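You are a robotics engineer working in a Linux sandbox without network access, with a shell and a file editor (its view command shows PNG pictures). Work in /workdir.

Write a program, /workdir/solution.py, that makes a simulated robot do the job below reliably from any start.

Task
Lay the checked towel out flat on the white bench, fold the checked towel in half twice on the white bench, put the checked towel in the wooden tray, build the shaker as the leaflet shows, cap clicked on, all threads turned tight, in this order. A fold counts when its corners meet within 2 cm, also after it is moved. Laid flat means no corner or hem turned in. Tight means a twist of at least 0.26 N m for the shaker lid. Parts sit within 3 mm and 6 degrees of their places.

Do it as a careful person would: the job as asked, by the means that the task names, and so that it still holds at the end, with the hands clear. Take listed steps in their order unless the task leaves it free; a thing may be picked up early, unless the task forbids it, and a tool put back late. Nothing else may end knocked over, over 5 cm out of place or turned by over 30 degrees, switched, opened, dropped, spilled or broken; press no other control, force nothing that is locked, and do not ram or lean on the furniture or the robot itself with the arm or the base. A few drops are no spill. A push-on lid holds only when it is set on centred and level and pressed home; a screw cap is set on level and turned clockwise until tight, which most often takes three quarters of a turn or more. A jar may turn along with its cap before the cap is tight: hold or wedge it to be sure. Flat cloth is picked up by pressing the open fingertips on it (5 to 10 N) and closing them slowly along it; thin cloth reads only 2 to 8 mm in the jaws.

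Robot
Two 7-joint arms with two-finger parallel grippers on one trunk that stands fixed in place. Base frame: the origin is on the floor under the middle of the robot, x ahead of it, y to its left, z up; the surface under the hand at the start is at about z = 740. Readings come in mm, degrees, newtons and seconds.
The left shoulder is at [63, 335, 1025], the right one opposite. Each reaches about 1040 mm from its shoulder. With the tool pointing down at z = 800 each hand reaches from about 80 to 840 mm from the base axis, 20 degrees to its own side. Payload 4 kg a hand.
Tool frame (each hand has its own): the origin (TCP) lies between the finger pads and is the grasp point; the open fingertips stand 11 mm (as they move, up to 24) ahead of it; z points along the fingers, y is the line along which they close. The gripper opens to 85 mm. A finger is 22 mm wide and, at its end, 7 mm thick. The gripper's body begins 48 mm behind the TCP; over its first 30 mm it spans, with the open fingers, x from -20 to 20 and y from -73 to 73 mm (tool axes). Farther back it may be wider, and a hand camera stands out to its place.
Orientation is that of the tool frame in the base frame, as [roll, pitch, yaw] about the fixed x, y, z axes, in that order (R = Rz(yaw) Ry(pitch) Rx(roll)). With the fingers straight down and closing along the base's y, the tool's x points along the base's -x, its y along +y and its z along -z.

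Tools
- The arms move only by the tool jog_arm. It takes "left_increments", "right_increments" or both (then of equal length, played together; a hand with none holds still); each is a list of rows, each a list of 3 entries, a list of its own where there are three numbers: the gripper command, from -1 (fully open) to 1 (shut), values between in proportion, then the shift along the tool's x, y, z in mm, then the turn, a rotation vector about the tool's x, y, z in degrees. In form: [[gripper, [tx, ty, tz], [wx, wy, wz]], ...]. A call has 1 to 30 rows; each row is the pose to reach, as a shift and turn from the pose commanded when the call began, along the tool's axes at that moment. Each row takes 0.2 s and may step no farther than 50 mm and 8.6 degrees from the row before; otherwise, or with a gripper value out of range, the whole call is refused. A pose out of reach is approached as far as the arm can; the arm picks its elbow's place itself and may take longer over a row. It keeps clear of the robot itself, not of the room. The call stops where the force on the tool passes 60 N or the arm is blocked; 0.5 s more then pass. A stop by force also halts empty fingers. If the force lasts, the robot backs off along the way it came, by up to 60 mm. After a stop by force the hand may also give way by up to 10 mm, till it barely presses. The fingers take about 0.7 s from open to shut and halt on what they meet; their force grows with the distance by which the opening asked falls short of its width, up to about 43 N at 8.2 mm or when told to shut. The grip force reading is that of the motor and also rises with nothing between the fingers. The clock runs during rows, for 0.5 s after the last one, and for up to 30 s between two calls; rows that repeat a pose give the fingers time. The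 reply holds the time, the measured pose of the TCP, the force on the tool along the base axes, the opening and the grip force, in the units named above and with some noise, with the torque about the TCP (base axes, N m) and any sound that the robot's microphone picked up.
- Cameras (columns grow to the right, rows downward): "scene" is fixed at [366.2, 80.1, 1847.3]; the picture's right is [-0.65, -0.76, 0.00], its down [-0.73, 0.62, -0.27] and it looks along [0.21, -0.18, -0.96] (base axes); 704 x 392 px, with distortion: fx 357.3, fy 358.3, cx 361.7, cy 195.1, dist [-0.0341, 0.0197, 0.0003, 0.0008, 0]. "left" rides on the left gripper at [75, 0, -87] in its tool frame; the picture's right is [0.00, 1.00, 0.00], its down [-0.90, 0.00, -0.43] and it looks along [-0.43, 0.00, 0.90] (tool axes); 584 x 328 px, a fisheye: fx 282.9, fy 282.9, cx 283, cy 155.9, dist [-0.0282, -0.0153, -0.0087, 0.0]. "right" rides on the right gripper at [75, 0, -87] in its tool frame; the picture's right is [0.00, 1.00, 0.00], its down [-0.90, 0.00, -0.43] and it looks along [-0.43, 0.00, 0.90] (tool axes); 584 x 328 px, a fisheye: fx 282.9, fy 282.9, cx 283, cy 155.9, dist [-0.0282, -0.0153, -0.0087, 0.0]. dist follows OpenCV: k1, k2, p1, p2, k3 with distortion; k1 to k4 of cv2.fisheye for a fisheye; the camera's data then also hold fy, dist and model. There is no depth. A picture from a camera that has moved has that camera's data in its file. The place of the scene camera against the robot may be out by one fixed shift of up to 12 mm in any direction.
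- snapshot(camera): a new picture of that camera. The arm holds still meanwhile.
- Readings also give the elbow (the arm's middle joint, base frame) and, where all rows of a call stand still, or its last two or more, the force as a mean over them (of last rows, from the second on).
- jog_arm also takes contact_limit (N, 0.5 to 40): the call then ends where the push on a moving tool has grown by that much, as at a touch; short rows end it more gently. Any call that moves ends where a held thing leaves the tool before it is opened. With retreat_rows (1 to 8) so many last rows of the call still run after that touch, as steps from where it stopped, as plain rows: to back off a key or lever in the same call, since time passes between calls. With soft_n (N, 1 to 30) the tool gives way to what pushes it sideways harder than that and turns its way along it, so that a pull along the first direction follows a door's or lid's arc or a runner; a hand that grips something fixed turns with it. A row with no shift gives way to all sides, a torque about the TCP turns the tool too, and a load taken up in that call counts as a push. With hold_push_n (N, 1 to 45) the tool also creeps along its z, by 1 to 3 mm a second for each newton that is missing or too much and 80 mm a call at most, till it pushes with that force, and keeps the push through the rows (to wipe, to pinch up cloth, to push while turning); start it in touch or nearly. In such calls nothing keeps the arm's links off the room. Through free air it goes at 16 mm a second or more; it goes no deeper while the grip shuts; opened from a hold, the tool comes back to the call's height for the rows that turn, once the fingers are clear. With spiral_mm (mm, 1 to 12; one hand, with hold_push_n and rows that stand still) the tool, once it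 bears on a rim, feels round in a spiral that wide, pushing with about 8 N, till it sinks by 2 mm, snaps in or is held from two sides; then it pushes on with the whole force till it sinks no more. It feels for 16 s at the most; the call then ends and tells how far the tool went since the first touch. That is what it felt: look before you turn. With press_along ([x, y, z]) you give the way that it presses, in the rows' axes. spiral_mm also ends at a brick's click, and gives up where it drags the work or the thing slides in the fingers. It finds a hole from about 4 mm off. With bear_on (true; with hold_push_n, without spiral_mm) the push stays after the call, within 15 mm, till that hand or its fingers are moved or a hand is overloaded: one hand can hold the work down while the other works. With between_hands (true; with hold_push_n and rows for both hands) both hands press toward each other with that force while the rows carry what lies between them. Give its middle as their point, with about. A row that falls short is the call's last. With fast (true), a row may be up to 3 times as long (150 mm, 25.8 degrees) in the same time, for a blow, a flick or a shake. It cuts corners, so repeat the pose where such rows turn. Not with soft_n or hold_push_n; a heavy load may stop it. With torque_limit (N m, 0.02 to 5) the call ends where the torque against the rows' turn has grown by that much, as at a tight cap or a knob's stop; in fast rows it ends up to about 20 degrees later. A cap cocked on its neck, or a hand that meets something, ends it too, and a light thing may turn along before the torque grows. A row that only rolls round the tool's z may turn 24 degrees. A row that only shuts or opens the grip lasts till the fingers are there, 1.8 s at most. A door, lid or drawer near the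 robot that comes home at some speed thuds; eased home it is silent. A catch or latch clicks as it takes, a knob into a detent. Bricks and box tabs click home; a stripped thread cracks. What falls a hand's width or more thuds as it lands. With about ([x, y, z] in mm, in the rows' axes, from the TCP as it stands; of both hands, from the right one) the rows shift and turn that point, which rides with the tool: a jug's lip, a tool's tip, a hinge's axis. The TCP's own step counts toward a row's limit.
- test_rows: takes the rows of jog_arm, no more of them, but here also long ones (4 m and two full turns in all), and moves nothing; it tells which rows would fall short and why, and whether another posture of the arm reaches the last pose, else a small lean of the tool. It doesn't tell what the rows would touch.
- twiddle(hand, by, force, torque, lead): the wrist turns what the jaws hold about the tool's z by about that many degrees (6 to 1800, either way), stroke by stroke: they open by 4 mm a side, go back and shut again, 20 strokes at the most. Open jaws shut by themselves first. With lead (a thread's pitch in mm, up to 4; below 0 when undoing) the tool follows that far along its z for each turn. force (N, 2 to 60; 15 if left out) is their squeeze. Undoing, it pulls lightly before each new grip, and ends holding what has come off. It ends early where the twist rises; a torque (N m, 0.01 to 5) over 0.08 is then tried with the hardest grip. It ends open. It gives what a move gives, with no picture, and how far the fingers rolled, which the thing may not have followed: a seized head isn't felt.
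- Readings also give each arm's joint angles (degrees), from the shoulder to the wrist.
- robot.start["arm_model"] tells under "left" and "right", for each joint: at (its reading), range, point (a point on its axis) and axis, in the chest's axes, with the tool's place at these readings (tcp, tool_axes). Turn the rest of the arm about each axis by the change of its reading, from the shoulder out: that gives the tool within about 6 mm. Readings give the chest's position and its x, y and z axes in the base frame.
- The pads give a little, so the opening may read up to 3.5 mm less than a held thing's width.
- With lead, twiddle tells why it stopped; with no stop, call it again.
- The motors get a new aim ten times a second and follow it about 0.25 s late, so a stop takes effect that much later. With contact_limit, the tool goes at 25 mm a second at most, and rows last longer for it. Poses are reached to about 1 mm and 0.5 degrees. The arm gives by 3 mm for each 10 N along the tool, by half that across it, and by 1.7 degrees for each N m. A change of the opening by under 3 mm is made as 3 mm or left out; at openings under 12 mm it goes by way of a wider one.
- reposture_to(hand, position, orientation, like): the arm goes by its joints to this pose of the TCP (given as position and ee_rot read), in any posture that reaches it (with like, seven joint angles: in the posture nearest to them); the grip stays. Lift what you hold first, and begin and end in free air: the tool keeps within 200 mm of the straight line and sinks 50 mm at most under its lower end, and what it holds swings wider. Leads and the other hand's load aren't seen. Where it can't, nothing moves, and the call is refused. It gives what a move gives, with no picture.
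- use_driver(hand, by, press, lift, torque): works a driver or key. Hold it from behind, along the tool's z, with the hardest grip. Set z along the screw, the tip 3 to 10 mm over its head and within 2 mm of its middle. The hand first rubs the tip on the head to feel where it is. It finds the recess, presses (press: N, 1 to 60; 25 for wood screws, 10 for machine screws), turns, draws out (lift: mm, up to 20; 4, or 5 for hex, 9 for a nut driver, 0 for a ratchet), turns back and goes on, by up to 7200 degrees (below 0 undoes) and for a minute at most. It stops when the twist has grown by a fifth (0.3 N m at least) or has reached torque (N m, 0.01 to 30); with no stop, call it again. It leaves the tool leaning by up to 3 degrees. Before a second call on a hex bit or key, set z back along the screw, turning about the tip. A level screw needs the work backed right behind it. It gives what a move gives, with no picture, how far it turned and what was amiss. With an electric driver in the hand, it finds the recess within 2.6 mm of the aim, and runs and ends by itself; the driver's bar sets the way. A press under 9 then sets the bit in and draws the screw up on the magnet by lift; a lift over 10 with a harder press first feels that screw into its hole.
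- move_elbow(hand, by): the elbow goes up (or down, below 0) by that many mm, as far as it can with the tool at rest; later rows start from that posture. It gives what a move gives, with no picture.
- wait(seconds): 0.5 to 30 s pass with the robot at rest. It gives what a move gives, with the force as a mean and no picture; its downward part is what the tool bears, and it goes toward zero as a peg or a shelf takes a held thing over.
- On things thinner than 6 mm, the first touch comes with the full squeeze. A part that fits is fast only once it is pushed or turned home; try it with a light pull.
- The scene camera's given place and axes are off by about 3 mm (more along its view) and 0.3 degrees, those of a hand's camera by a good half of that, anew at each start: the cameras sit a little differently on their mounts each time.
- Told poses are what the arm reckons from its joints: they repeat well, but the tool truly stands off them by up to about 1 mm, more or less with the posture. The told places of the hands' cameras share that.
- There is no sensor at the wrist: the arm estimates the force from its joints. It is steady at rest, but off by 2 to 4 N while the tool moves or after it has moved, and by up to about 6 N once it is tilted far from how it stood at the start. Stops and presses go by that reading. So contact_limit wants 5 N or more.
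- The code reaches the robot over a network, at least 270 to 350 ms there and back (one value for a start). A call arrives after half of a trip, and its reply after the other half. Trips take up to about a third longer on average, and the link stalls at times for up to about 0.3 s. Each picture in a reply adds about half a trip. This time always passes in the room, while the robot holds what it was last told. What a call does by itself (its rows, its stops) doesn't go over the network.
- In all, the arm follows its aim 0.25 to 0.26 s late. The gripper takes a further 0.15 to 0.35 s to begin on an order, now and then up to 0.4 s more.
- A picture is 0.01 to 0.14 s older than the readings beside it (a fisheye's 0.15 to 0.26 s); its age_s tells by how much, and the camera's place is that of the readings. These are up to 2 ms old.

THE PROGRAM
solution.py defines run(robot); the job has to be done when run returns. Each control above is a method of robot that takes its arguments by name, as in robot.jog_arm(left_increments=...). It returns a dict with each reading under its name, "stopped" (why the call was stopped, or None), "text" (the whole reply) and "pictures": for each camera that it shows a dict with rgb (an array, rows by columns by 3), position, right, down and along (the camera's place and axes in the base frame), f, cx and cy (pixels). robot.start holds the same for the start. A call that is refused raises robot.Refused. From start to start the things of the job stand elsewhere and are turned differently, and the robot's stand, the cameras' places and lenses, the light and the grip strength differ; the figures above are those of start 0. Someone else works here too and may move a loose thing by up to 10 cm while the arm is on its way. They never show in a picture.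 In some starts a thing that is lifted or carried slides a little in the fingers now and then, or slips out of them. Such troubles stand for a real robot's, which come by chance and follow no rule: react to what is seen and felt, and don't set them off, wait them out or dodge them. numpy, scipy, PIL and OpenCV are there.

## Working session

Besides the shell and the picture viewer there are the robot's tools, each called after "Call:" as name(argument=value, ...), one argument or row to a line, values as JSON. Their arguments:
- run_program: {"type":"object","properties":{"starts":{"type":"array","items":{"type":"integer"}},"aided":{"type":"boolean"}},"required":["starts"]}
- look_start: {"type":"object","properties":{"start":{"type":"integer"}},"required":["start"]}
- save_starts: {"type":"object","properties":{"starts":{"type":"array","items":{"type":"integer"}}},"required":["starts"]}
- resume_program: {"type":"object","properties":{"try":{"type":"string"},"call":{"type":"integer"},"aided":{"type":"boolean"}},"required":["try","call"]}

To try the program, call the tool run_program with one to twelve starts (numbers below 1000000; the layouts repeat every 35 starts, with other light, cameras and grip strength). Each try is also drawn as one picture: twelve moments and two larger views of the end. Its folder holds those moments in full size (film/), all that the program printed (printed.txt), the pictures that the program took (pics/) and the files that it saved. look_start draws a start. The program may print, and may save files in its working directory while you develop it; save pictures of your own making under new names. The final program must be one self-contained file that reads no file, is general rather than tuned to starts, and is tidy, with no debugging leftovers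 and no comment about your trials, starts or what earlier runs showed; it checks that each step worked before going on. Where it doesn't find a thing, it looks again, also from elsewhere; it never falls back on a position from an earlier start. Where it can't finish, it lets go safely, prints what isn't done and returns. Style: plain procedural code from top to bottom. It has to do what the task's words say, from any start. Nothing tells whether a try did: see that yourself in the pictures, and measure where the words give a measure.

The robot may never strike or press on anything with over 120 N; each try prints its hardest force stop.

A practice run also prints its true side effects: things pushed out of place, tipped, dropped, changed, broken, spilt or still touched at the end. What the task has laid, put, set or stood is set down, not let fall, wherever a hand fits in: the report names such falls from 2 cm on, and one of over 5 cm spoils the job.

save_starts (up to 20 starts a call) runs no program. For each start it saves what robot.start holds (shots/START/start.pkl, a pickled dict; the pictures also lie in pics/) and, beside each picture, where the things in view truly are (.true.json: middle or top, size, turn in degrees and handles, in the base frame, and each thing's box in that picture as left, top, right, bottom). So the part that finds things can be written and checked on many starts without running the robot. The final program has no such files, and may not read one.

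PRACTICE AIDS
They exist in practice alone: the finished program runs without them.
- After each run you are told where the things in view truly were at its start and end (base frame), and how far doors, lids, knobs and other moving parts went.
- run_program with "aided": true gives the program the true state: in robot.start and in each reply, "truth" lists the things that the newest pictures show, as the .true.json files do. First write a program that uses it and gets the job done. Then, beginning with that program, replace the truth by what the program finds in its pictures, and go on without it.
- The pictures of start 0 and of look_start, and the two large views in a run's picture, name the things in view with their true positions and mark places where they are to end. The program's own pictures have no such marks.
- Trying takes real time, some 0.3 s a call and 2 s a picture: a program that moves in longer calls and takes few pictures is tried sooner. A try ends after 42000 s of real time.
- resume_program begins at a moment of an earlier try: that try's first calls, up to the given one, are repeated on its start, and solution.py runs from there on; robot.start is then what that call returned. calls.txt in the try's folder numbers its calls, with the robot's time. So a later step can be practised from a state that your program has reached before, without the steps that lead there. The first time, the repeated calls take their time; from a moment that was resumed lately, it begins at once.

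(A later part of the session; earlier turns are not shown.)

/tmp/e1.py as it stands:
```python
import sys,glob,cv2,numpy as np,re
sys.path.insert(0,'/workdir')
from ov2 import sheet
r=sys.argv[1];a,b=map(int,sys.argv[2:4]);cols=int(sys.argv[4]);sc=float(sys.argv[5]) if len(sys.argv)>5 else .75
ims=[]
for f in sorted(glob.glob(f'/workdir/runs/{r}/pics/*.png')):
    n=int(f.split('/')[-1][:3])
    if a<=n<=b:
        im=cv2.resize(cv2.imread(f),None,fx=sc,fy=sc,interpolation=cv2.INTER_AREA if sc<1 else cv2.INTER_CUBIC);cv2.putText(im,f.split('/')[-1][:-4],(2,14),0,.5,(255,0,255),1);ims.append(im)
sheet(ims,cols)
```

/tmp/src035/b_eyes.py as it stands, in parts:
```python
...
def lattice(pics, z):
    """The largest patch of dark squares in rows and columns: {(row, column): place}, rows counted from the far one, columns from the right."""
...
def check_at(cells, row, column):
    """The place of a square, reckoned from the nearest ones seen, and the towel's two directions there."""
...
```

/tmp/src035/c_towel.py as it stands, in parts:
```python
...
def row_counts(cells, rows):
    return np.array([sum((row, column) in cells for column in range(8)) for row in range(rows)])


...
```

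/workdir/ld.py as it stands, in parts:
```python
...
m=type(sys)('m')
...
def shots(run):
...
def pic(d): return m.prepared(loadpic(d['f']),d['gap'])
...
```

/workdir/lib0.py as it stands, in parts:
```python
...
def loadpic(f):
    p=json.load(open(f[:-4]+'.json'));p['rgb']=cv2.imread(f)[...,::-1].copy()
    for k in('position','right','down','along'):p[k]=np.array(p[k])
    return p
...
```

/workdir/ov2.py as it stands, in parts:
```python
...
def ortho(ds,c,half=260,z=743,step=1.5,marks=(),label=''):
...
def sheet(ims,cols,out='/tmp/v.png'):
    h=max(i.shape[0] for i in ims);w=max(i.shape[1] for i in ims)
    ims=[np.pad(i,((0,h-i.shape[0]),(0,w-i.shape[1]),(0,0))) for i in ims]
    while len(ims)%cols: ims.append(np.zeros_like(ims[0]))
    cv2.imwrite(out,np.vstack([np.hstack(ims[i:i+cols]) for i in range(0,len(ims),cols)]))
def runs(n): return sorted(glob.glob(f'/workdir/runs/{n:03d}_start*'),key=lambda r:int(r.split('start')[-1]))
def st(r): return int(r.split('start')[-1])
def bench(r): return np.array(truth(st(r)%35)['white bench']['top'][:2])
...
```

View /tmp/v1.png

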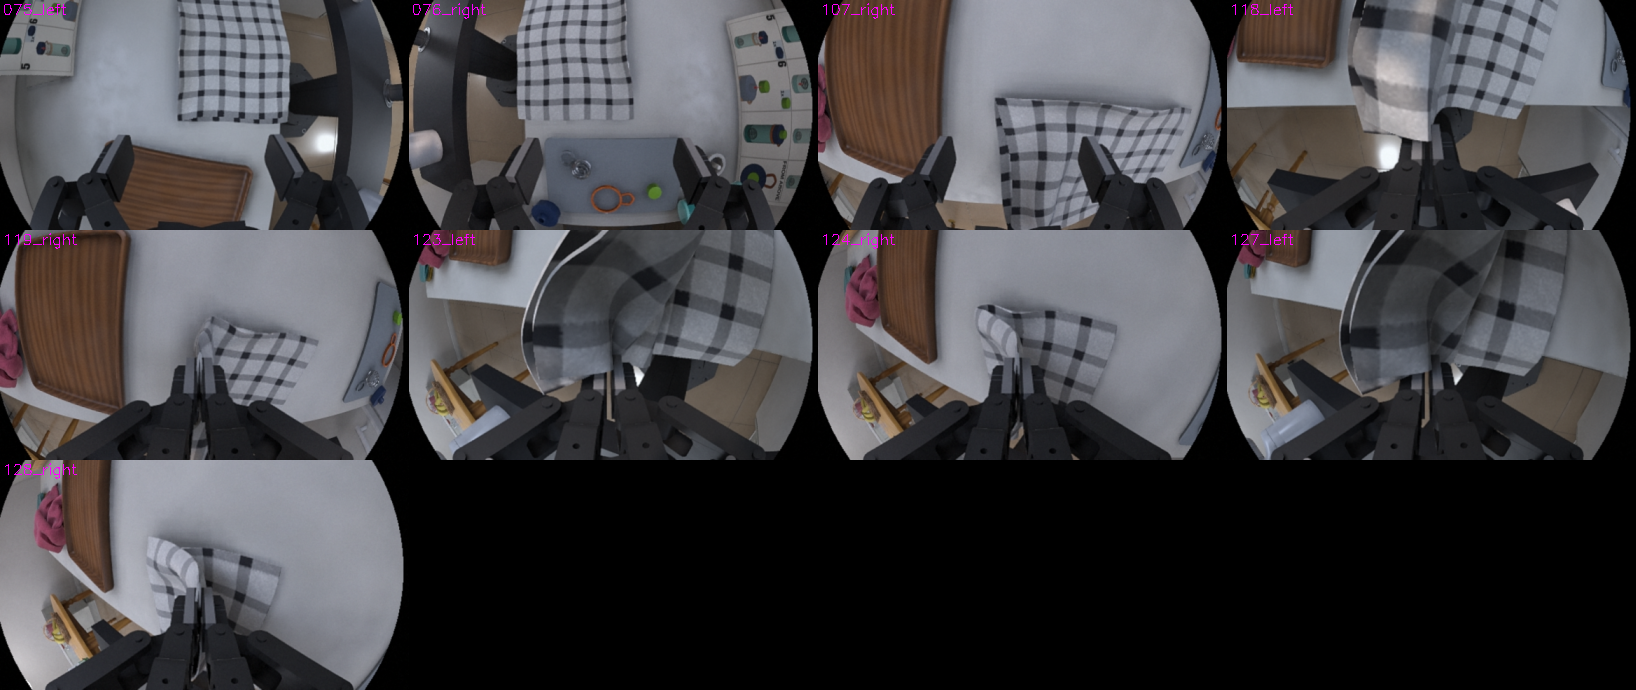

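View /tmp/v.png

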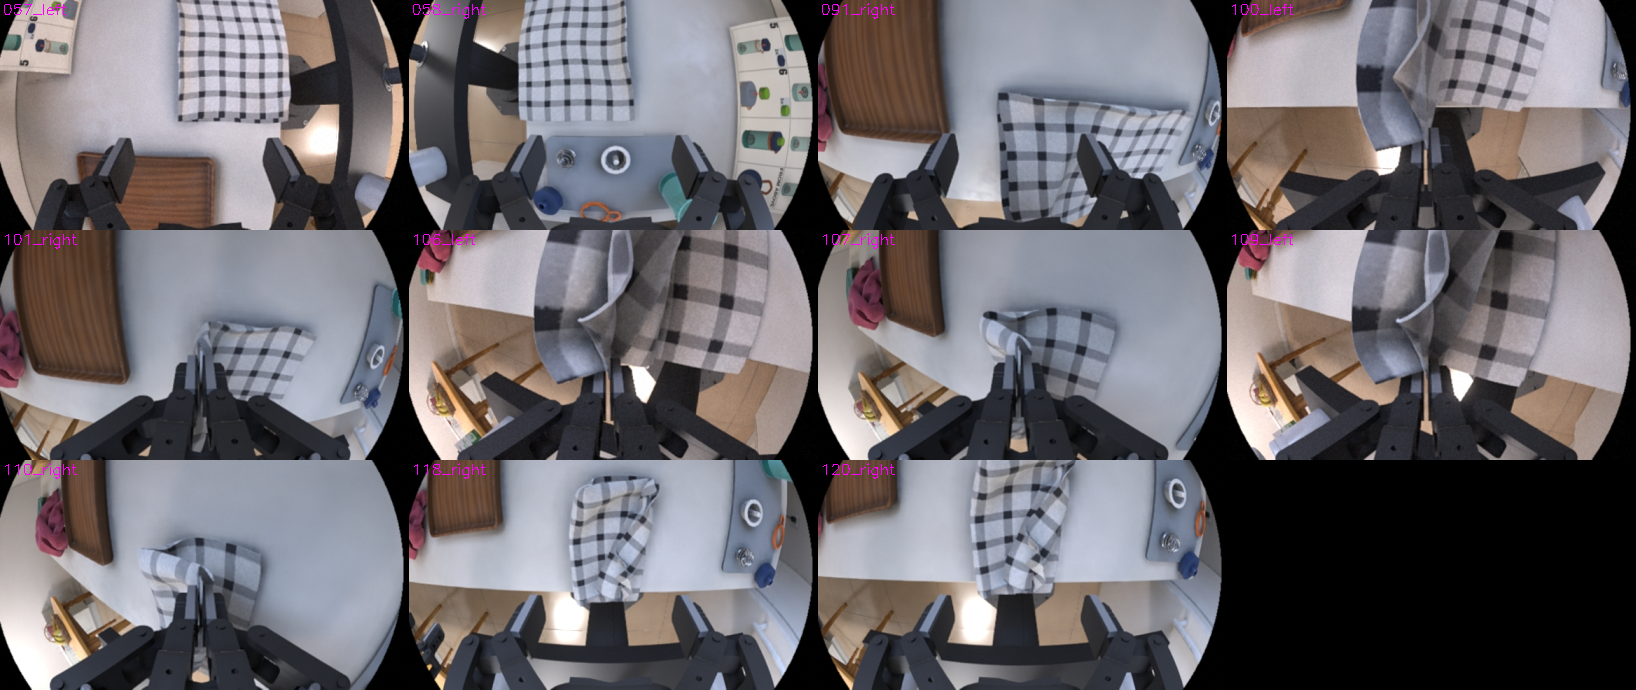

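```bash
cd /workdir; cat > /tmp/f3.py <<'E'
import sys;sys.path.insert(0,'/workdir')
from ov2 import *
for n in (31,32,33,34):
  for r in runs(n):
    S=shots(r);e=bench(r)[0]-350
    f1=[d for d in S if d['tag']=='f1' and 'T' in d]
    if not f1: continue
    L=open(r+'/log.txt').read()
    if 'STEP the second fold' not in L: continue
    L=L.split('STEP the second fold')[1].split('STEP putting')[0]
    g=re.findall(r'>> overhang (\S+)',L);T=f1[-1]['T']
    un=[d for d in S if d['tag']=='under' and 'T' in d];cs=[d for d in S if d['tag']=='c shut' and 'T' in d]
    o=np.array([e,T[0][1],740])
    P=re.findall(r'l \[(.*?)\].*grip_overhang',L)
    print(n,st(r),int(e),'gaps',g,'A',(T[0]-o).astype(int),'D',(T[3]-o).astype(int),'B',(T[1]-o).astype(int)[[0,2]],'C',(T[2]-o).astype(int)[[0,2]],'| under',*( [(un[0]['T'][i]-o).astype(int) for i in (0,3)] if un else []),'| shut',*([(cs[0]['T'][i]-o).astype(int) for i in (0,3)] if cs else []))
E
python3 /tmp/f3.py | sed -E 's/\[ +/[/g; s/ +/ /g'
```

```text
31 0 330 gaps ['2.1'] A [-22 0 -4] D [-19 -8 -1] B [-12 1] C [-10 2] | under [-15 -13 31] [-15 -17 27] | shut [-17 -17 23] [-14 -17 26]
31 1 380 gaps ['2.4'] A [-18 0 -2] D [-18 -8 0] B [-11 1] C [-11 2] | under [-2 -16 39] [-4 -21 37] | shut [0 -19 41] [-1 -19 43]
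31 9 280 gaps ['2.3'] A [-19 0 -8] D [-19 -7 -4] B [-11 3] C [-9 5] | under [-11 -17 35] [-12 -20 33] | shut [-16 -25 28] [-12 -21 38]
31 11 280 gaps ['2.5'] A [-21 0 -7] D [-18 -10 -3] B [-11 1] C [-8 2] | under [-15 -13 32] [-15 -18 26] | shut [-15 -16 31] [-12 -17 31]
31 12 330 gaps ['3.0'] A [-19 0 -10] D [-19 -6 -3] B [-14 3] C [-12 5] | under [-12 -16 32] [-12 -18 32] | shut [-18 -24 21] [-13 -20 32]
31 16 330 gaps ['2.4'] A [-22 0 -8] D [-21 -7 -5] B [-12 1] C [-12 2] | under [-12 -13 33] [-12 -17 30] | shut [-7 -14 32] [-7 -13 35]
31 17 230 gaps ['2.4'] A [-23 0 -6] D [-22 -6 0] B [-14 1] C [-14 2] | under [-8 -18 38] [-7 -20 36] | shut [-6 -15 36] [-4 -15 39]
31 22 330 gaps ['2.4'] A [-18 0 -12] D [-21 -4 -2] B [-15 1] C [-15 2] | under [-11 -14 31] [-10 -15 31] | shut [-10 -18 27] [-5 -13 39]
31 30 230 gaps [] A [-19 0 -6] D [-17 -9 -3] B [-10 1] C [-9 2] | under | shut
32 9 280 gaps ['2.3'] A [-21 0 -5] D [-20 -6 -3] B [-10 10] C [-8 11] | under [-9 -16 36] [-10 -20 34] | shut [-2 -17 33] [-3 -14 39]
32 10 280 gaps ['2.3'] A [-23 0 -9] D [-21 -4 -4] B [-14 1] C [-13 3] | under [-14 -17 35] [-13 -18 34] | shut [-13 -16 36] [-11 -15 40]
32 14 280 gaps ['2.4'] A [-22 0 -1] D [-23 -7 2] B [-11 -5] C [-11 11] | under [-3 -19 39] [-5 -23 38] | shut [-5 -18 35] [-1 -17 38]
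32 17 230 gaps ['2.4'] A [-20 0 -11] D [-20 -6 -3] B [-13 2] C [-12 4] | under [-14 -15 33] [-13 -17 33] | shut [-10 -16 35] [-10 -16 37]
32 18 380 gaps ['2.9'] A [-19 0 -3] D [-20 -3 -2] B [-10 1] C [-7 1] | under [-9 -14 32] [-11 -17 31] | shut [-2 -11 33] [-6 -13 33]
32 20 230 gaps ['2.8'] A [-20 0 -11] D [-19 -10 -7] B [-15 1] C [-11 1] | under [-10 -16 34] [-13 -20 32] | shut [-10 -18 37] [-10 -20 37]
32 21 330 gaps ['2.7'] A [-23 0 -11] D [-22 -5 -7] B [-11 7] C [-12 10] | under [-18 -14 31] [-17 -16 30] | shut [-20 -20 20] [-15 -16 28]
32 23 330 gaps ['2.4'] A [-23 0 -7] D [-21 -6 -4] B [37 1] C [-11 0] | under [-10 -16 37] [-6 -15 33] | shut [-5 -15 38] [-1 -16 38]
32 25 380 gaps ['2.4'] A [-20 0 -7] D [-20 -6 -3] B [-10 1] C [-10 2] | under [-13 -16 33] [-14 -19 32] | shut [-6 -16 34] [-4 -14 42]
32 27 380 gaps ['2.6'] A [-21 0 -5] D [-20 -7 -3] B [-12 1] C [-12 3] | under [-8 -15 36] [-9 -19 34] | shut [-1 -14 37] [-2 -15 39]
32 30 230 gaps ['2.9'] A [-18 0 -9] D [-19 -8 -1] B [-11 1] C [-10 2] | under [-12 -9 30] [-15 -15 26] | shut [-12 -14 31] [-13 -15 32]
33 10 280 gaps ['2.3'] A [-21 0 -11] D [-21 -6 -6] B [-16 1] C [-16 3] | under [-6 -18 37] [-8 -20 37] | shut [-11 -17 34] [-10 -17 38]
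33 11 280 gaps ['2.5'] A [-20 0 -8] D [-18 -7 -3] B [-9 1] C [-7 2] | under [-16 -11 28] [-15 -15 25] | shut [-16 -17 23] [-12 -17 25]
33 17 230 gaps ['2.7'] A [-20 0 -10] D [-21 -7 -4] B [-14 3] C [-12 4] | under [-10 -16 35] [-13 -19 34] | shut [-9 -16 36] [-11 -17 36]
33 18 380 gaps ['2.5'] A [-21 0 -4] D [-21 -8 -2] B [-10 1] C [-11 2] | under [-9 -15 35] [-10 -19 32] | shut [-2 -15 36] [-3 -15 38]
33 20 230 gaps ['2.4'] A [-19 0 -9] D [-18 -6 -6] B [60 1] C [-13 1] | under [-11 -13 32] [-13 -16 31] | shut [-11 -16 32] [-13 -17 32]
33 21 330 gaps ['2.4'] A [-24 0 -10] D [-22 -6 -7] B [-12 1] C [-13 3] | under [-17 -15 32] [-16 -18 30] | shut [-20 -20 25] [-15 -16 34]
33 23 330 gaps ['1.9'] A [-20 0 -54] D [17 -3 4] B [-26 -45] C [23 2] | under [-3 -11 -10] [18 -6 15] | shut [-1 -11 -12] [19 -4 12]
33 27 380 gaps ['2.6'] A [-21 0 -7] D [-20 -7 -4] B [-11 1] C [-12 2] | under [-7 -15 37] [-5 -17 34] | shut [-4 -14 38] [-3 -15 39]
34 9 280 gaps ['2.0'] A [-19 0 -8] D [-20 -8 -3] B [-13 1] C [-12 2] | under [-5 -21 30] [-7 -25 29] | shut [-2 -16 28] [2 -25 38]
34 10 280 gaps ['2.3'] A [-19 0 -14] D [-22 -7 -8] B [-14 2] C [-13 3] | under [-4 -21 41] [-7 -25 42] | shut [-9 -27 38] [-7 -25 44]
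34 14 280 gaps ['2.8'] A [-23 0 -8] D [-21 -9 -5] B [-15 -1] C [-14 1] | under [-4 -25 42] [-8 -29 42] | shut [-7 -28 41] [-6 -28 43]
34 17 230 gaps ['2.4'] A [-22 0 -7] D [-22 -8 1] B [-14 1] C [-13 2] | under [-2 -22 43] [-1 -27 43] | shut [-6 -25 39] [-5 -24 43]
34 18 380 gaps ['1.4', '1.4', '1.4', '1.1'] A [-11 0 -51] D [17 -8 3] B [-27 -39] C [27 2] | under [-25 -33 1] [20 -14 21] | shut
34 20 230 gaps ['2.4'] A [-18 0 -11] D [-19 -11 -7] B [-16 0] C [-14 1] | under [-7 -17 40] [-12 -21 37] | shut [-10 -22 34] [-8 -21 38]
34 21 330 gaps ['2.7'] A [-21 0 -11] D [-21 -9 -8] B [-17 2] C [-15 2] | under [-17 -15 32] [-21 -21 25] | shut [-14 -15 34] [-15 -18 31]
34 23 330 gaps ['3.1'] A [-22 0 -8] D [-20 -9 -5] B [-15 0] C [-14 2] | under [-5 -18 40] [-9 -28 34] | shut [-9 -26 41] [-9 -29 38]
34 25 380 gaps ['2.0'] A [-19 0 -10] D [-21 -6 -1] B [-12 -2] C [-11 1] | under [-6 -20 30] [-7 -22 30] | shut [0 -12 28] [4 -20 38]
34 30 230 gaps ['2.9'] A [-18 0 -11] D [-19 -10 -7] B [-14 1] C [-12 2] | under [11 -17 16] [8 -20 32] | shut [0 -25 36] [-10 -24 41]
34 32 380 gaps ['2.5'] A [-23 0 -5] D [-20 -5 -3] B [-12 1] C [-11 2] | under [-14 -27 22] [-16 -30 20] | shut [-15 -32 18] [-11 -32 19]
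```

```bash
cd /workdir; cat > /tmp/f4.py <<'E'
import sys;sys.path.insert(0,'/workdir')
from ov2 import *
n=int(sys.argv[1]);ims=[]
for r in runs(n):
    b=bench(r);e=b[0]-350
    F=[f for f in sorted(glob.glob(r+'/pics/*.png'))[3:]]
    P=[(a,c) for a,c in zip(F,F[1:]) if 'left' in a and 'right' in c and loadpic(a)['along'][2]<-0.99 and loadpic(c)['along'][2]<-0.99 and abs(loadpic(a)['right'][0])>.9]
    a,c=P[-1];ds=[dict(f=a,gap=85),dict(f=c,gap=85)];cells=m.lattice([pic(d) for d in ds],746)
    sq,aw,ac=m.check_at(cells,5,7);cy=(sq-22*aw+7*ac)[1]
    im=ortho(ds[:1],np.array([e+20,cy-60]),100,741,0.5,marks=[((e-16,cy),(0,0,255)),((e,cy+30),(0,255,0)),(sq,(255,0,0))],label=f"{st(r)} e{e:.0f} sq{sq[0]-e:.0f} row0 {m.check_at(cells,0,7)[0][0]-e:.0f} "+''.join(map(str,m.row_counts(cells,7))))
    ims.append(im)
sheet(ims,4)
E
python3 /tmp/f4.py 35
```

```text
(no output)
```

View /tmp/v.png

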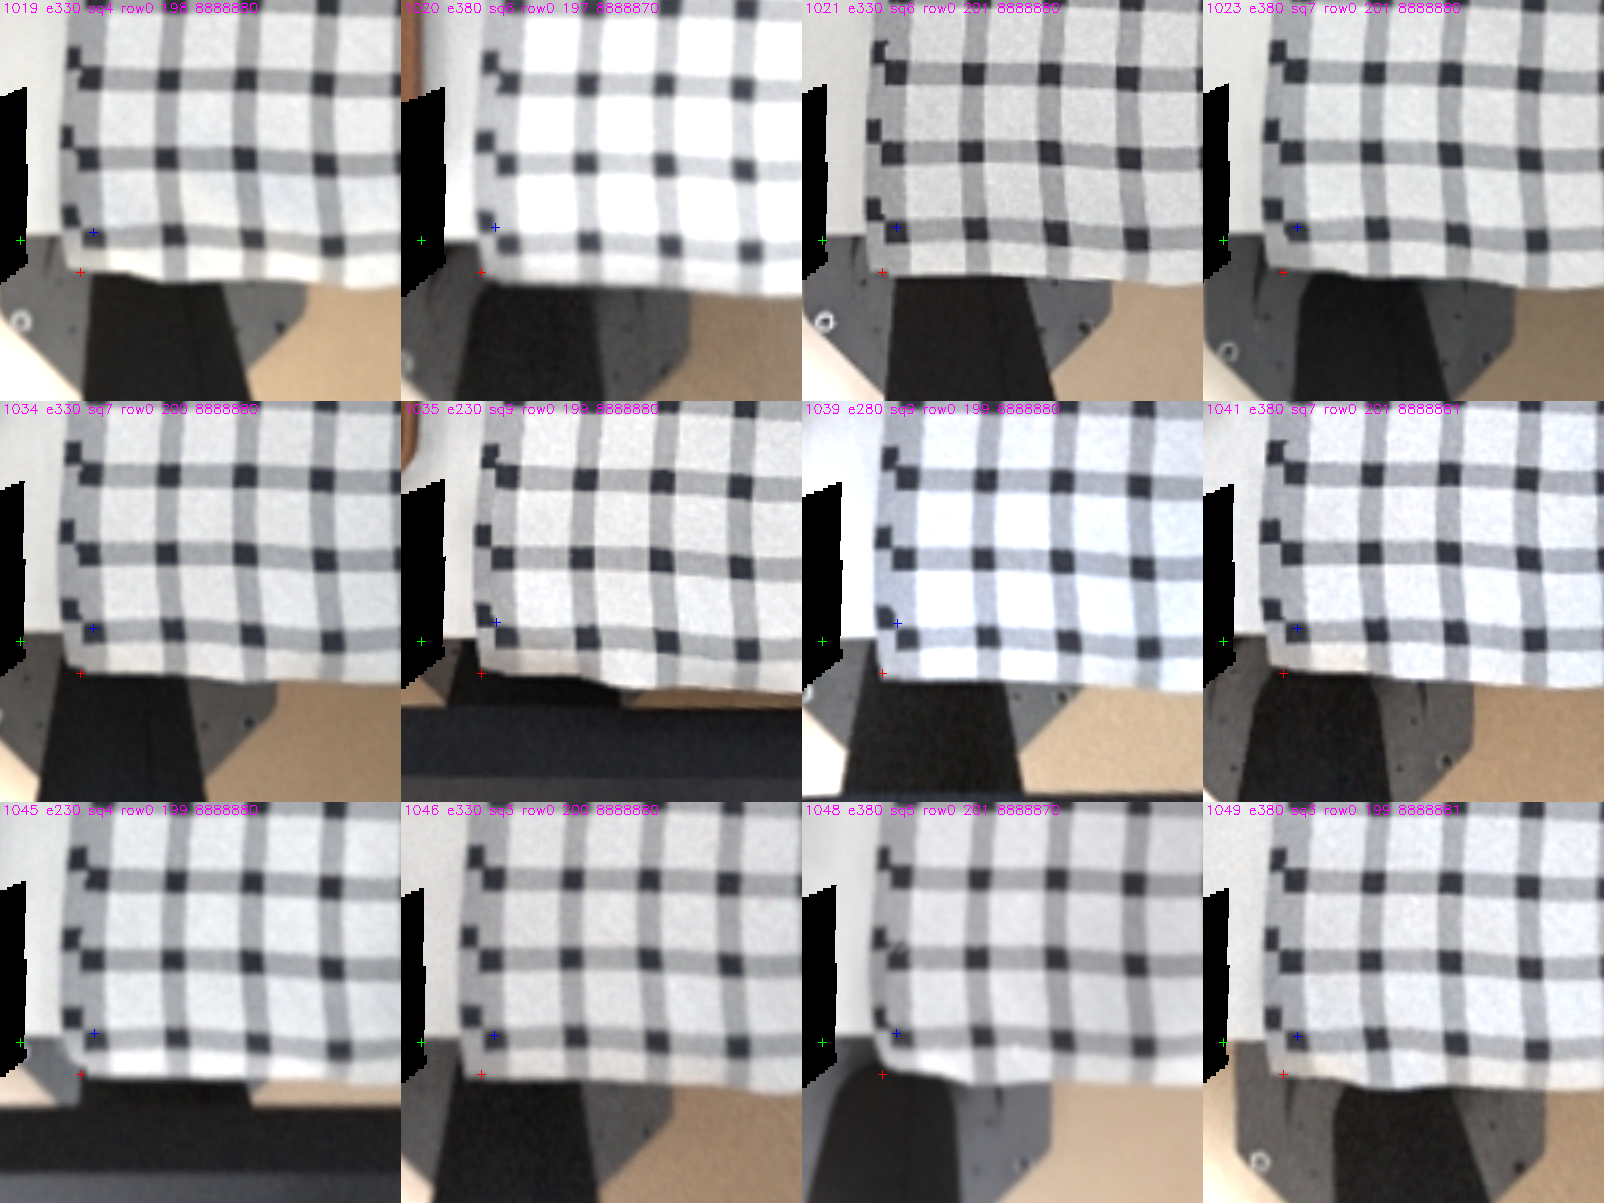

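```bash
cd /workdir; cat > /tmp/f5.py <<'E'
import sys;sys.path.insert(0,'/workdir')
from ov2 import *
n=int(sys.argv[1]);ims=[]
for r in runs(n):
    b=bench(r);e=b[0]-350
    F=[f for f in sorted(glob.glob(r+'/pics/*.png'))[3:]]
    P=[(a,c) for a,c in zip(F,F[1:]) if 'left' in a and 'right' in c and loadpic(a)['along'][2]<-0.99 and loadpic(c)['along'][2]<-0.99 and abs(loadpic(a)['right'][0])>.9]
    a,c=P[-1];ds=[dict(f=a,gap=85),dict(f=c,gap=85)];cells=m.lattice([pic(d) for d in ds],746)
    k=F.index(c)+1;nx=[]
    while 'right' in F[k]: nx.append(F[k]);k+=1
    sq=m.check_at(cells,0,7)[0]
    num=lambda f:int(f.split('/')[-1][:3])
    im=ortho([dict(f=nx[-1],gap=80)],sq+[-60,-90],140,744,0.7,marks=[(p,(0,0,255)) for p in cells.values()],label=f"{st(r)} e{e:.0f} +{num(nx[0])-num(c)} scoops {len(nx)}")
    ims.append(im)
sheet(ims,4)
E
python3 /tmp/f5.py 35
```

```text
(no output)
```

View /tmp/v.png

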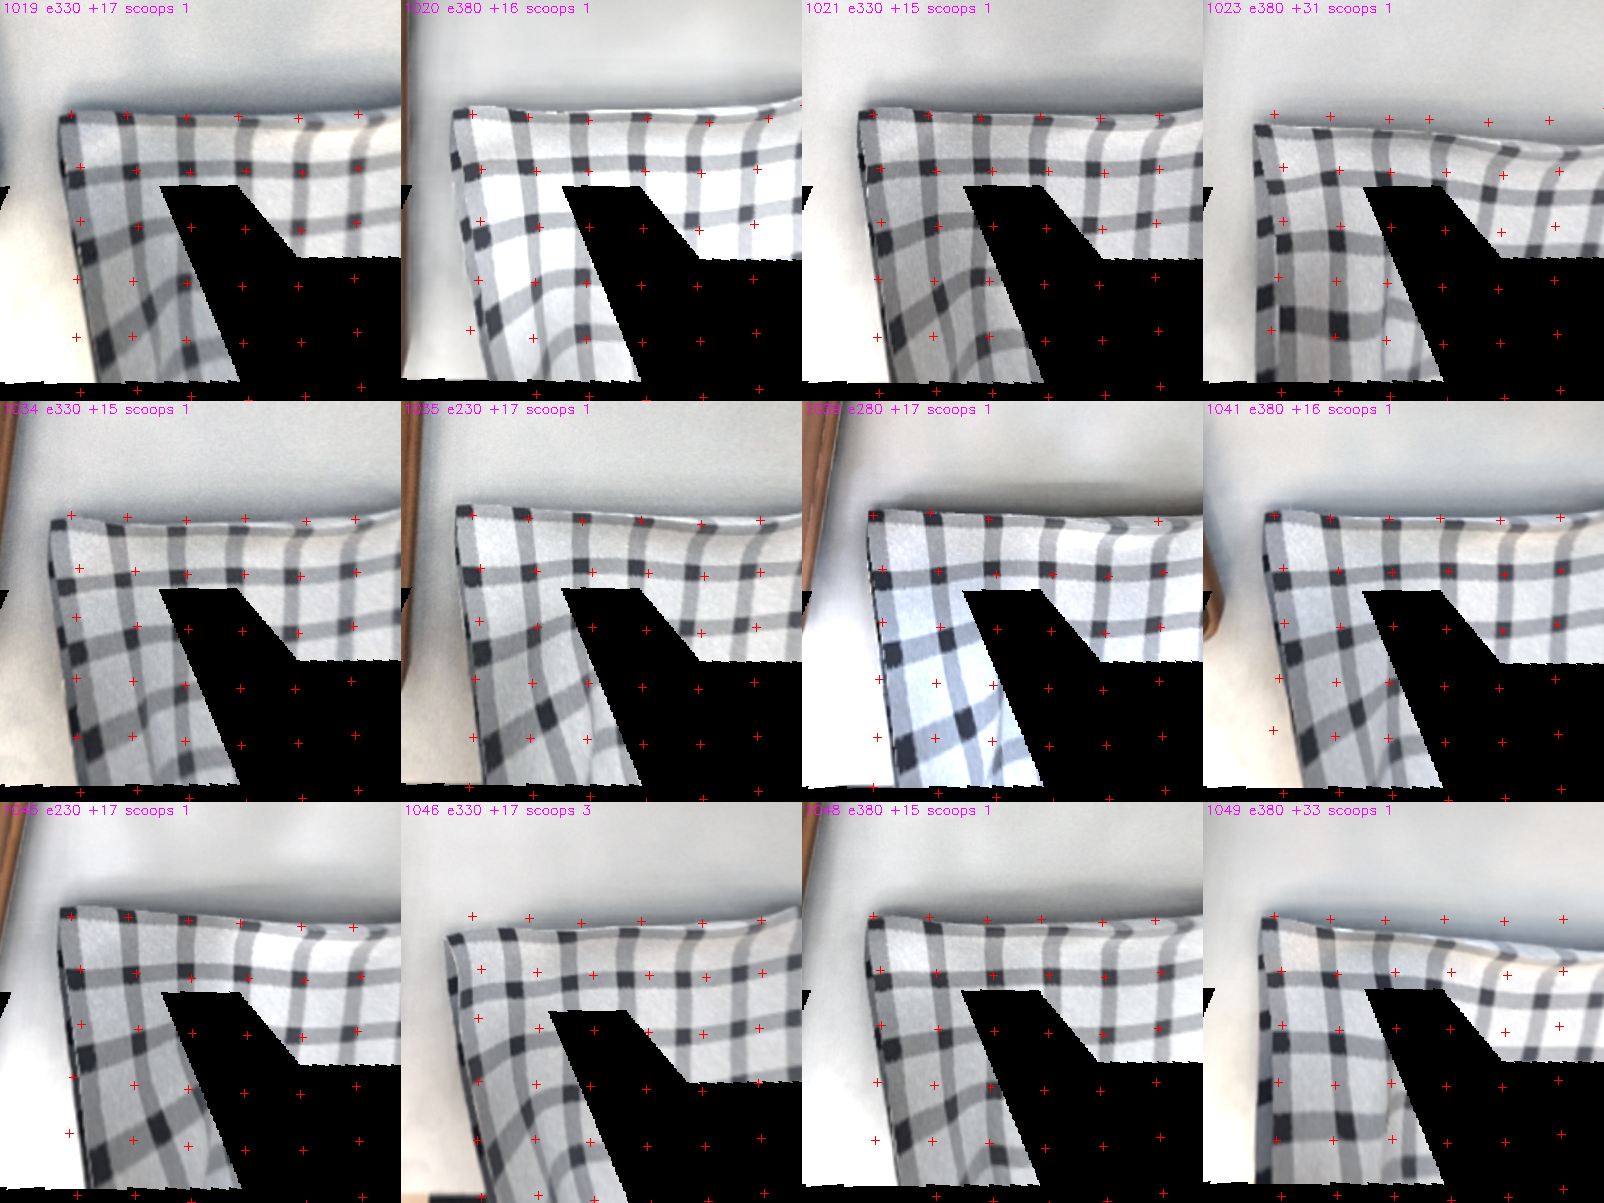

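```bash
cd /workdir; python3 /tmp/e1.py 035_start1035 103 150 4 0.7; cp /tmp/v.png /tmp/v1.png; python3 /tmp/e1.py 035_start1045 105 150 4 0.7; sed -n 84,120p runs/035_start1035/calls.txt | tr '\n' ';'; echo;  tail -28 runs/035_start1045/calls.txt | tr '\n' ';'; ls runs/035_start1045/film runs/035_start1035/film
```

```text
84 205.0 s snapshot;85 207.9 s jog_arm;86 213.2 s reposture_to;87 219.4 s jog_arm;88 219.7 s snapshot;89 221.6 s jog_arm;90 222.1 s snapshot;91 223.4 s jog_arm;92 224.5 s jog_arm;93 226.4 s jog_arm;94 228.7 s jog_arm;95 231.2 s jog_arm;96 234.6 s jog_arm;97 235.8 s jog_arm;98 237.6 s jog_arm;99 237.9 s snapshot;100 239.3 s jog_arm;101 240.3 s jog_arm;102 241.9 s jog_arm;103 244.1 s jog_arm;104 246.6 s jog_arm;105 249.5 s jog_arm;106 251.9 s jog_arm;107 256.3 s jog_arm;108 260.5 s jog_arm;109 262.5 s jog_arm;110 268.3 s jog_arm;111 271.7 s jog_arm;112 274.7 s jog_arm;113 275.0 s snapshot;114 276.6 s jog_arm;115 278.1 s jog_arm;116 278.4 s snapshot;117 280.8 s reposture_to;118 281.7 s jog_arm;119 282.0 s snapshot;120 284.8 s jog_arm;
96 241.8 s snapshot;97 243.6 s jog_arm;98 243.9 s snapshot;99 244.7 s snapshot;100 246.3 s jog_arm;101 247.8 s jog_arm;102 251.7 s jog_arm;103 255.6 s jog_arm;104 258.8 s jog_arm;105 261.8 s jog_arm;106 262.1 s snapshot;107 268.1 s reposture_to;108 268.4 s snapshot;109 271.4 s jog_arm;110 277.2 s reposture_to;111 283.5 s jog_arm;112 283.8 s snapshot;113 285.3 s jog_arm;114 286.3 s jog_arm;115 288.4 s jog_arm;116 290.7 s jog_arm;117 293.4 s jog_arm;118 296.4 s jog_arm;119 298.0 s jog_arm;120 299.4 s jog_arm;121 301.9 s jog_arm;122 304.6 s jog_arm;123 306.4 s jog_arm;runs/035_start1035/film:
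00_0s.png
01_34s.png
02_58s.png
03_84s.png
04_109s.png
05_147s.png
06_173s.png
07_219s.png
08_260s.png
09_307s.png
10_387s.png
11_437s.png

runs/035_start1045/film:
00_0s.png
01_34s.png
02_53s.png
03_74s.png
04_93s.png
05_111s.png
06_127s.png
07_154s.png
08_187s.png
09_225s.png
10_268s.png
11_307s.png
```

View /tmp/v1.png

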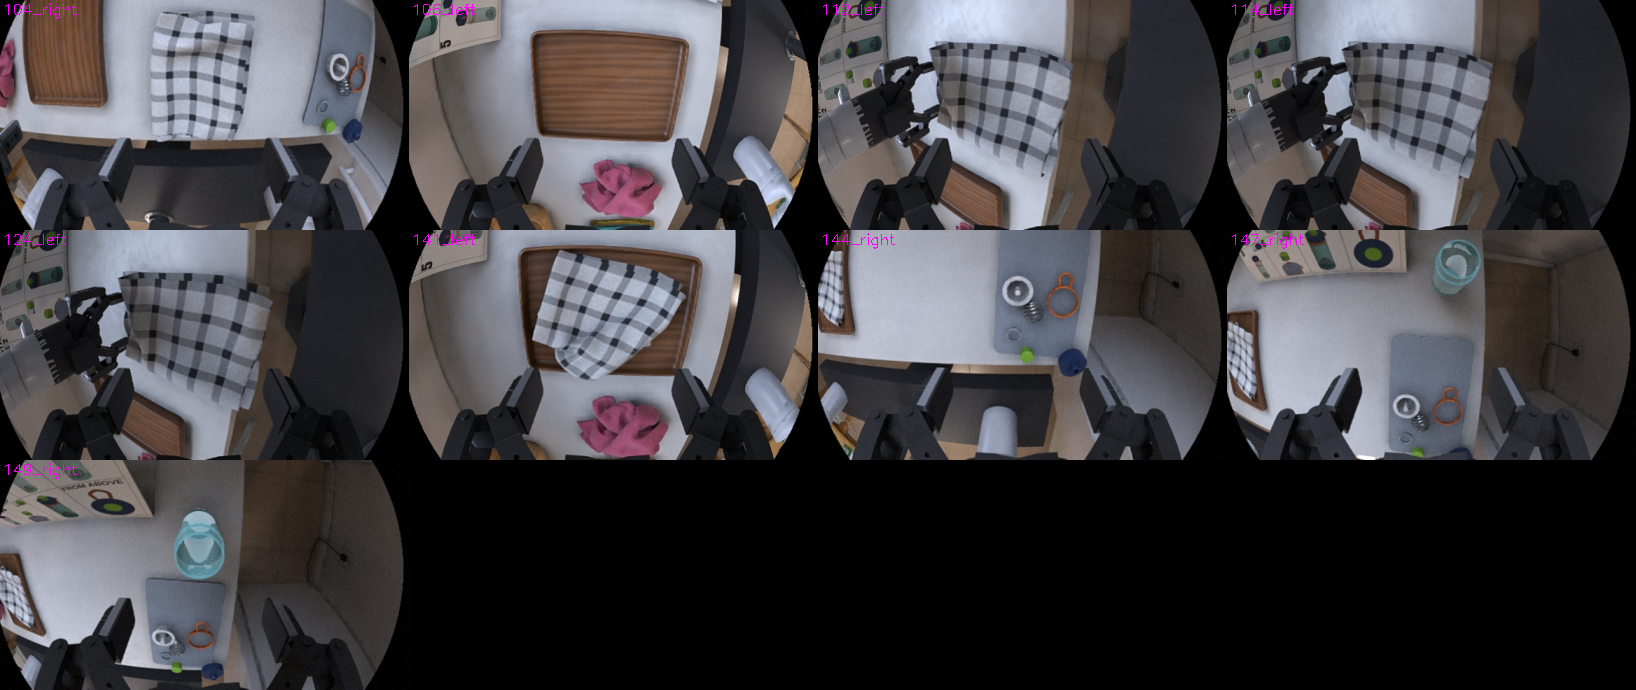

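View /tmp/v.png

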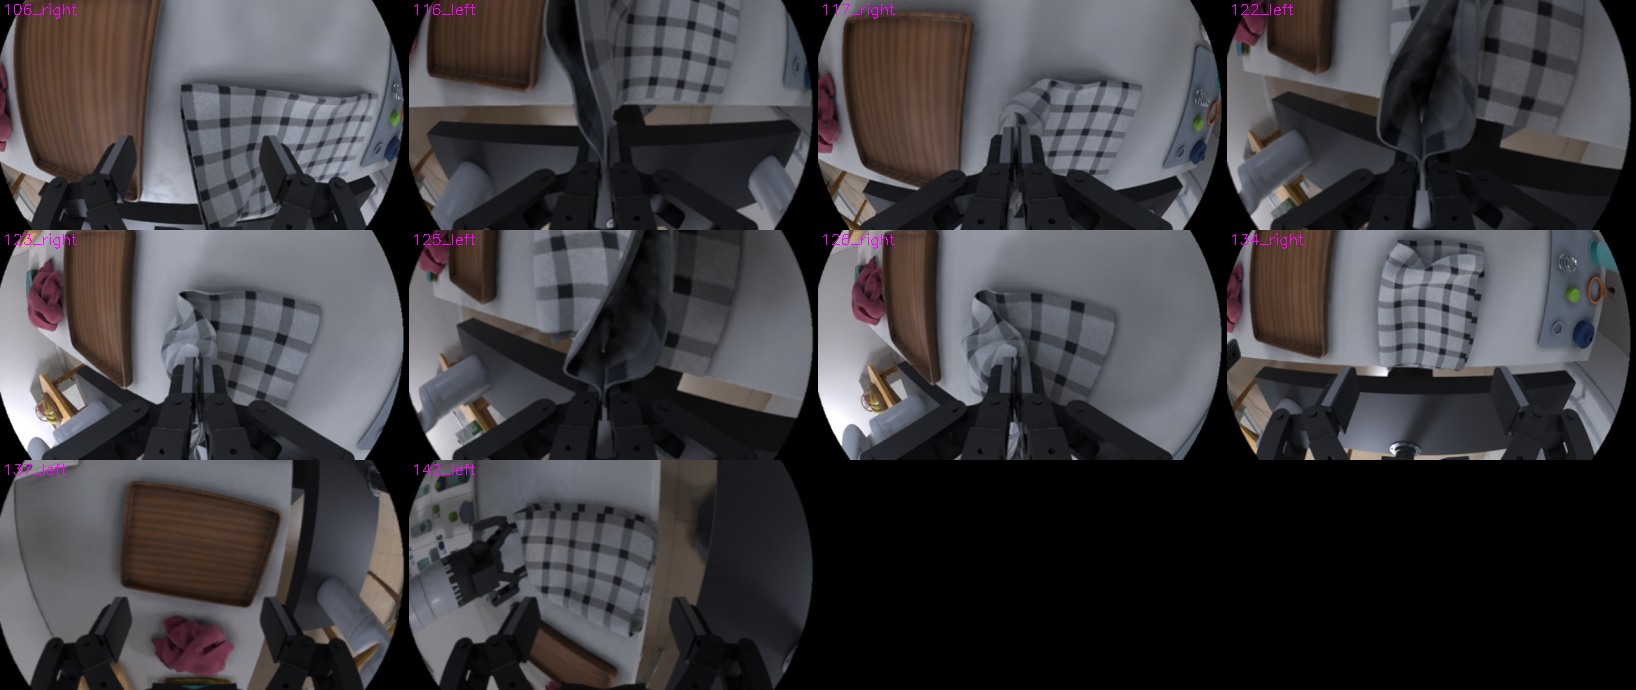

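View /workdir/runs/035_start1045/film.png

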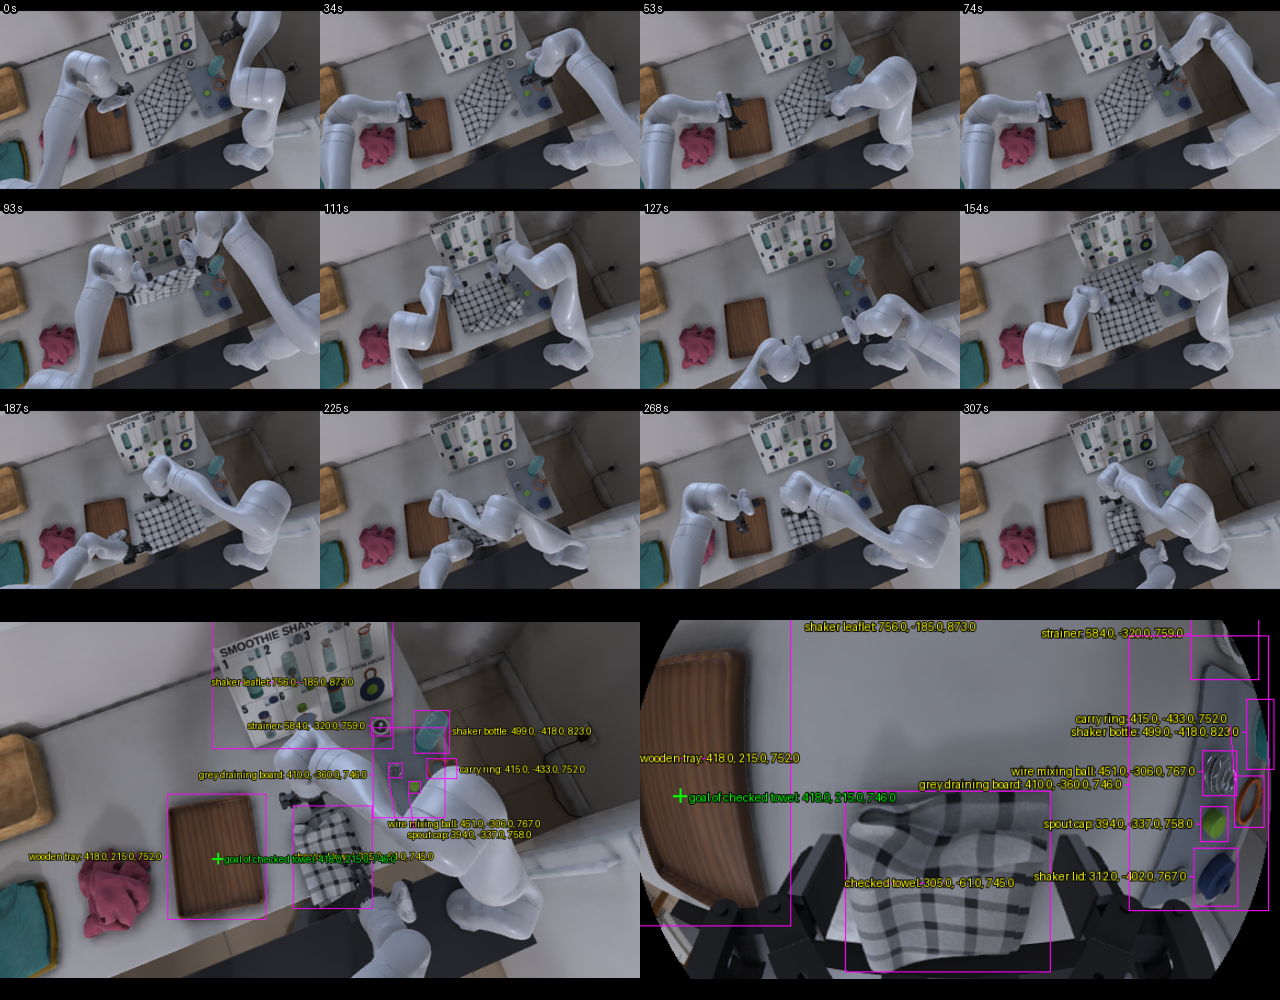

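```bash
cd /workdir; cat > /tmp/f6.py <<'E'
import sys;sys.path.insert(0,'/workdir')
from ov2 import *
for n in (32,33,34):
  for r in runs(n):
    S=shots(r);e=bench(r)[0]-350
    L=open(r+'/log.txt').read()
    if 'STEP putting' not in L: continue
    n0=int(re.search(r'\n(\d+) ',L.split('STEP putting')[1])[1])
    L=L.split('STEP putting')[1].split('STEP shaker')[0]
    g=re.findall(r'>> overhang (\S+)',L);dp=re.findall(r'deepest (\d+)',L)
    S=[d for d in S if d['n']>=n0 and 'T' in d]
    pu=[d for d in S if d['tag']=='t pushed'];un=[d for d in S if d['tag']=='under'];en=[d for d in S if d['tag']=='end']
    if not un: continue
    pu=[d for d in pu if d['n']<un[0]['n']]
    if not pu: continue
    o=np.array([e,pu[-1]['T'][0][1],740])
    f=lambda d:' '.join(t+str((d['T'][i]-o).astype(int)) for i,t in zip((1,2,3,0),'BCDA'))
    sp=lambda T:max(np.linalg.norm((a-b)[:2]) for a in T for b in T)
    print(n,st(r),int(e),g,dp,'pushed',f(pu[-1]),'| under',f(un[0]),'end',int(sp(en[-1]['T'])) if en else None)
E
python3 /tmp/f6.py | sed -E 's/\[ +/[/g; s/ +/ /g'
```

```text
32 9 280 ['4.7'] [] pushed B[-10 10 1] C[-13 11 2] D[-8 -8 4] A[-11 0 5] | under B[-7 13 14] C[-11 14 18] D[-8 -6 15] A[-9 2 19] end None
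32 10 280 ['0.0', '0.0', '0.0', '0.0'] [] pushed B[16 24 1] C[13 24 2] D[14 21 3] A[11 0 1] | under B[15 25 1] C[12 24 2] D[13 21 3] A[10 0 1] end None
32 14 280 ['1.6', '2.0', '1.6', '0.0'] [] pushed B[-15 37 -11] C[-24 37 4] D[36 -9 27] A[29 0 14] | under B[-17 37 -7] C[-19 37 17] D[36 -9 27] A[29 0 14] end None
32 18 380 ['4.3'] [] pushed B[-25 -2 -7] C[-22 0 -4] D[-16 -5 3] A[-29 0 -9] | under B[-17 5 29] C[-15 5 29] D[-10 -2 28] A[-22 21 30] end None
32 20 230 ['2.4'] [] pushed B[-18 20 -6] C[-15 14 -5] D[-22 -6 -13] A[-36 0 -9] | under B[-18 20 -6] C[-15 14 -5] D[-22 -6 -13] A[-36 0 -11] end None
32 21 330 ['3.6'] [] pushed B[-21 92 0] C[-26 96 -2] D[79 2 1] A[62 0 3] | under B[-15 96 23] C[-19 100 28] D[79 2 1] A[62 0 4] end None
32 23 330 ['0.0', '0.0', '0.0', '0.0'] [] pushed B[83 92 1] C[40 36 1] D[160 4 1] A[140 0 1] | under B[83 92 1] C[39 35 1] D[160 4 1] A[137 0 1] end None
32 25 380 ['4.4'] [] pushed B[-21 -3 -6] C[-25 2 -7] D[-24 -12 -3] A[-35 0 0] | under B[-14 5 28] C[-17 11 31] D[-16 -5 36] A[-23 8 42] end None
32 27 380 ['1.9', '2.6', '2.9', '0.0'] [] pushed B[-9 76 1] C[-12 75 3] D[130 -2 1] A[124 0 2] | under B[-9 77 6] C[-11 75 9] D[130 -2 1] A[124 0 2] end None
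32 30 230 ['4.3'] [] pushed B[-14 -12 1] C[-15 -16 2] D[-23 -5 4] A[-23 0 10] | under B[-14 -12 1] C[-15 -16 2] D[-23 -5 4] A[-23 0 10] end None
33 10 280 [] [] pushed B[-12 4 1] C[-14 5 3] D[-19 -6 5] A[-19 0 10] | under B[-8 4 10] C[-11 4 14] D[-14 -6 19] A[-13 0 23] end None
33 11 280 ['4.5'] [] pushed B[-15 -4 0] C[-13 -5 2] D[-21 -5 3] A[-25 0 9] | under B[-12 -2 17] C[-10 -4 17] D[-16 -4 23] A[-18 1 31] end None
33 17 230 ['3.6'] [] pushed B[-10 -9 1] C[-10 -11 2] D[-21 0 2] A[-26 0 6] | under B[-8 -8 11] C[-8 -10 13] D[-17 1 24] A[-19 -1 31] end 250
33 27 380 ['5.1'] [] pushed B[-19 6 -2] C[-21 3 -1] D[-18 -6 5] A[-23 0 5] | under B[-15 7 19] C[-15 4 22] D[-13 -5 22] A[-17 1 28] end 11
34 9 280 ['4.7'] [] pushed B[-26 7 -7] C[-28 6 -6] D[-17 -11 2] A[-24 0 8] | under B[-16 13 30] C[-17 12 35] D[-11 -8 29] A[-14 3 36] end 17
34 10 280 ['4.3'] [] pushed B[-28 13 -15] C[-28 6 -13] D[-21 -9 -6] A[-24 0 -2] | under B[-18 18 31] C[-18 11 35] D[-13 -5 35] A[-11 4 38] end 13
34 14 280 ['3.2', '4.8'] [] pushed B[-9 6 1] C[-7 3 2] D[-7 -10 4] A[-12 0 6] | under B[-8 7 6] C[-6 3 7] D[-7 -11 6] A[-11 0 11] end None
34 21 330 ['4.5'] [] pushed B[-25 9 -7] C[-24 1 -5] D[-22 -2 -2] A[-26 0 3] | under B[-18 10 24] C[-18 3 27] D[-16 -1 27] A[-16 1 32] end 9
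34 23 330 ['5.5'] [] pushed B[-31 16 -9] C[-29 6 -8] D[-21 -5 -1] A[-25 0 -1] | under B[-21 23 30] C[-21 10 32] D[-16 -3 26] A[-19 0 31] end 22
34 25 380 ['4.4'] [] pushed B[-10 -11 0] C[-11 -9 2] D[3 -4 5] A[-3 0 12] | under B[-7 -10 14] C[-9 -8 16] D[4 -2 11] A[-2 -1 17] end 14Traceback (most recent call last):
  File "/tmp/f6.py", line 8, in <module>
    n0=int(re.search(r'\n(\d+) ',L.split('STEP putting')[1])[1])
           ~~~~~~~~~~~~~~~~~~~~~~~~~~~~~~~~~~~~~~~~~~~~~~~~~^^^
TypeError: 'NoneType' object is not subscriptable
```

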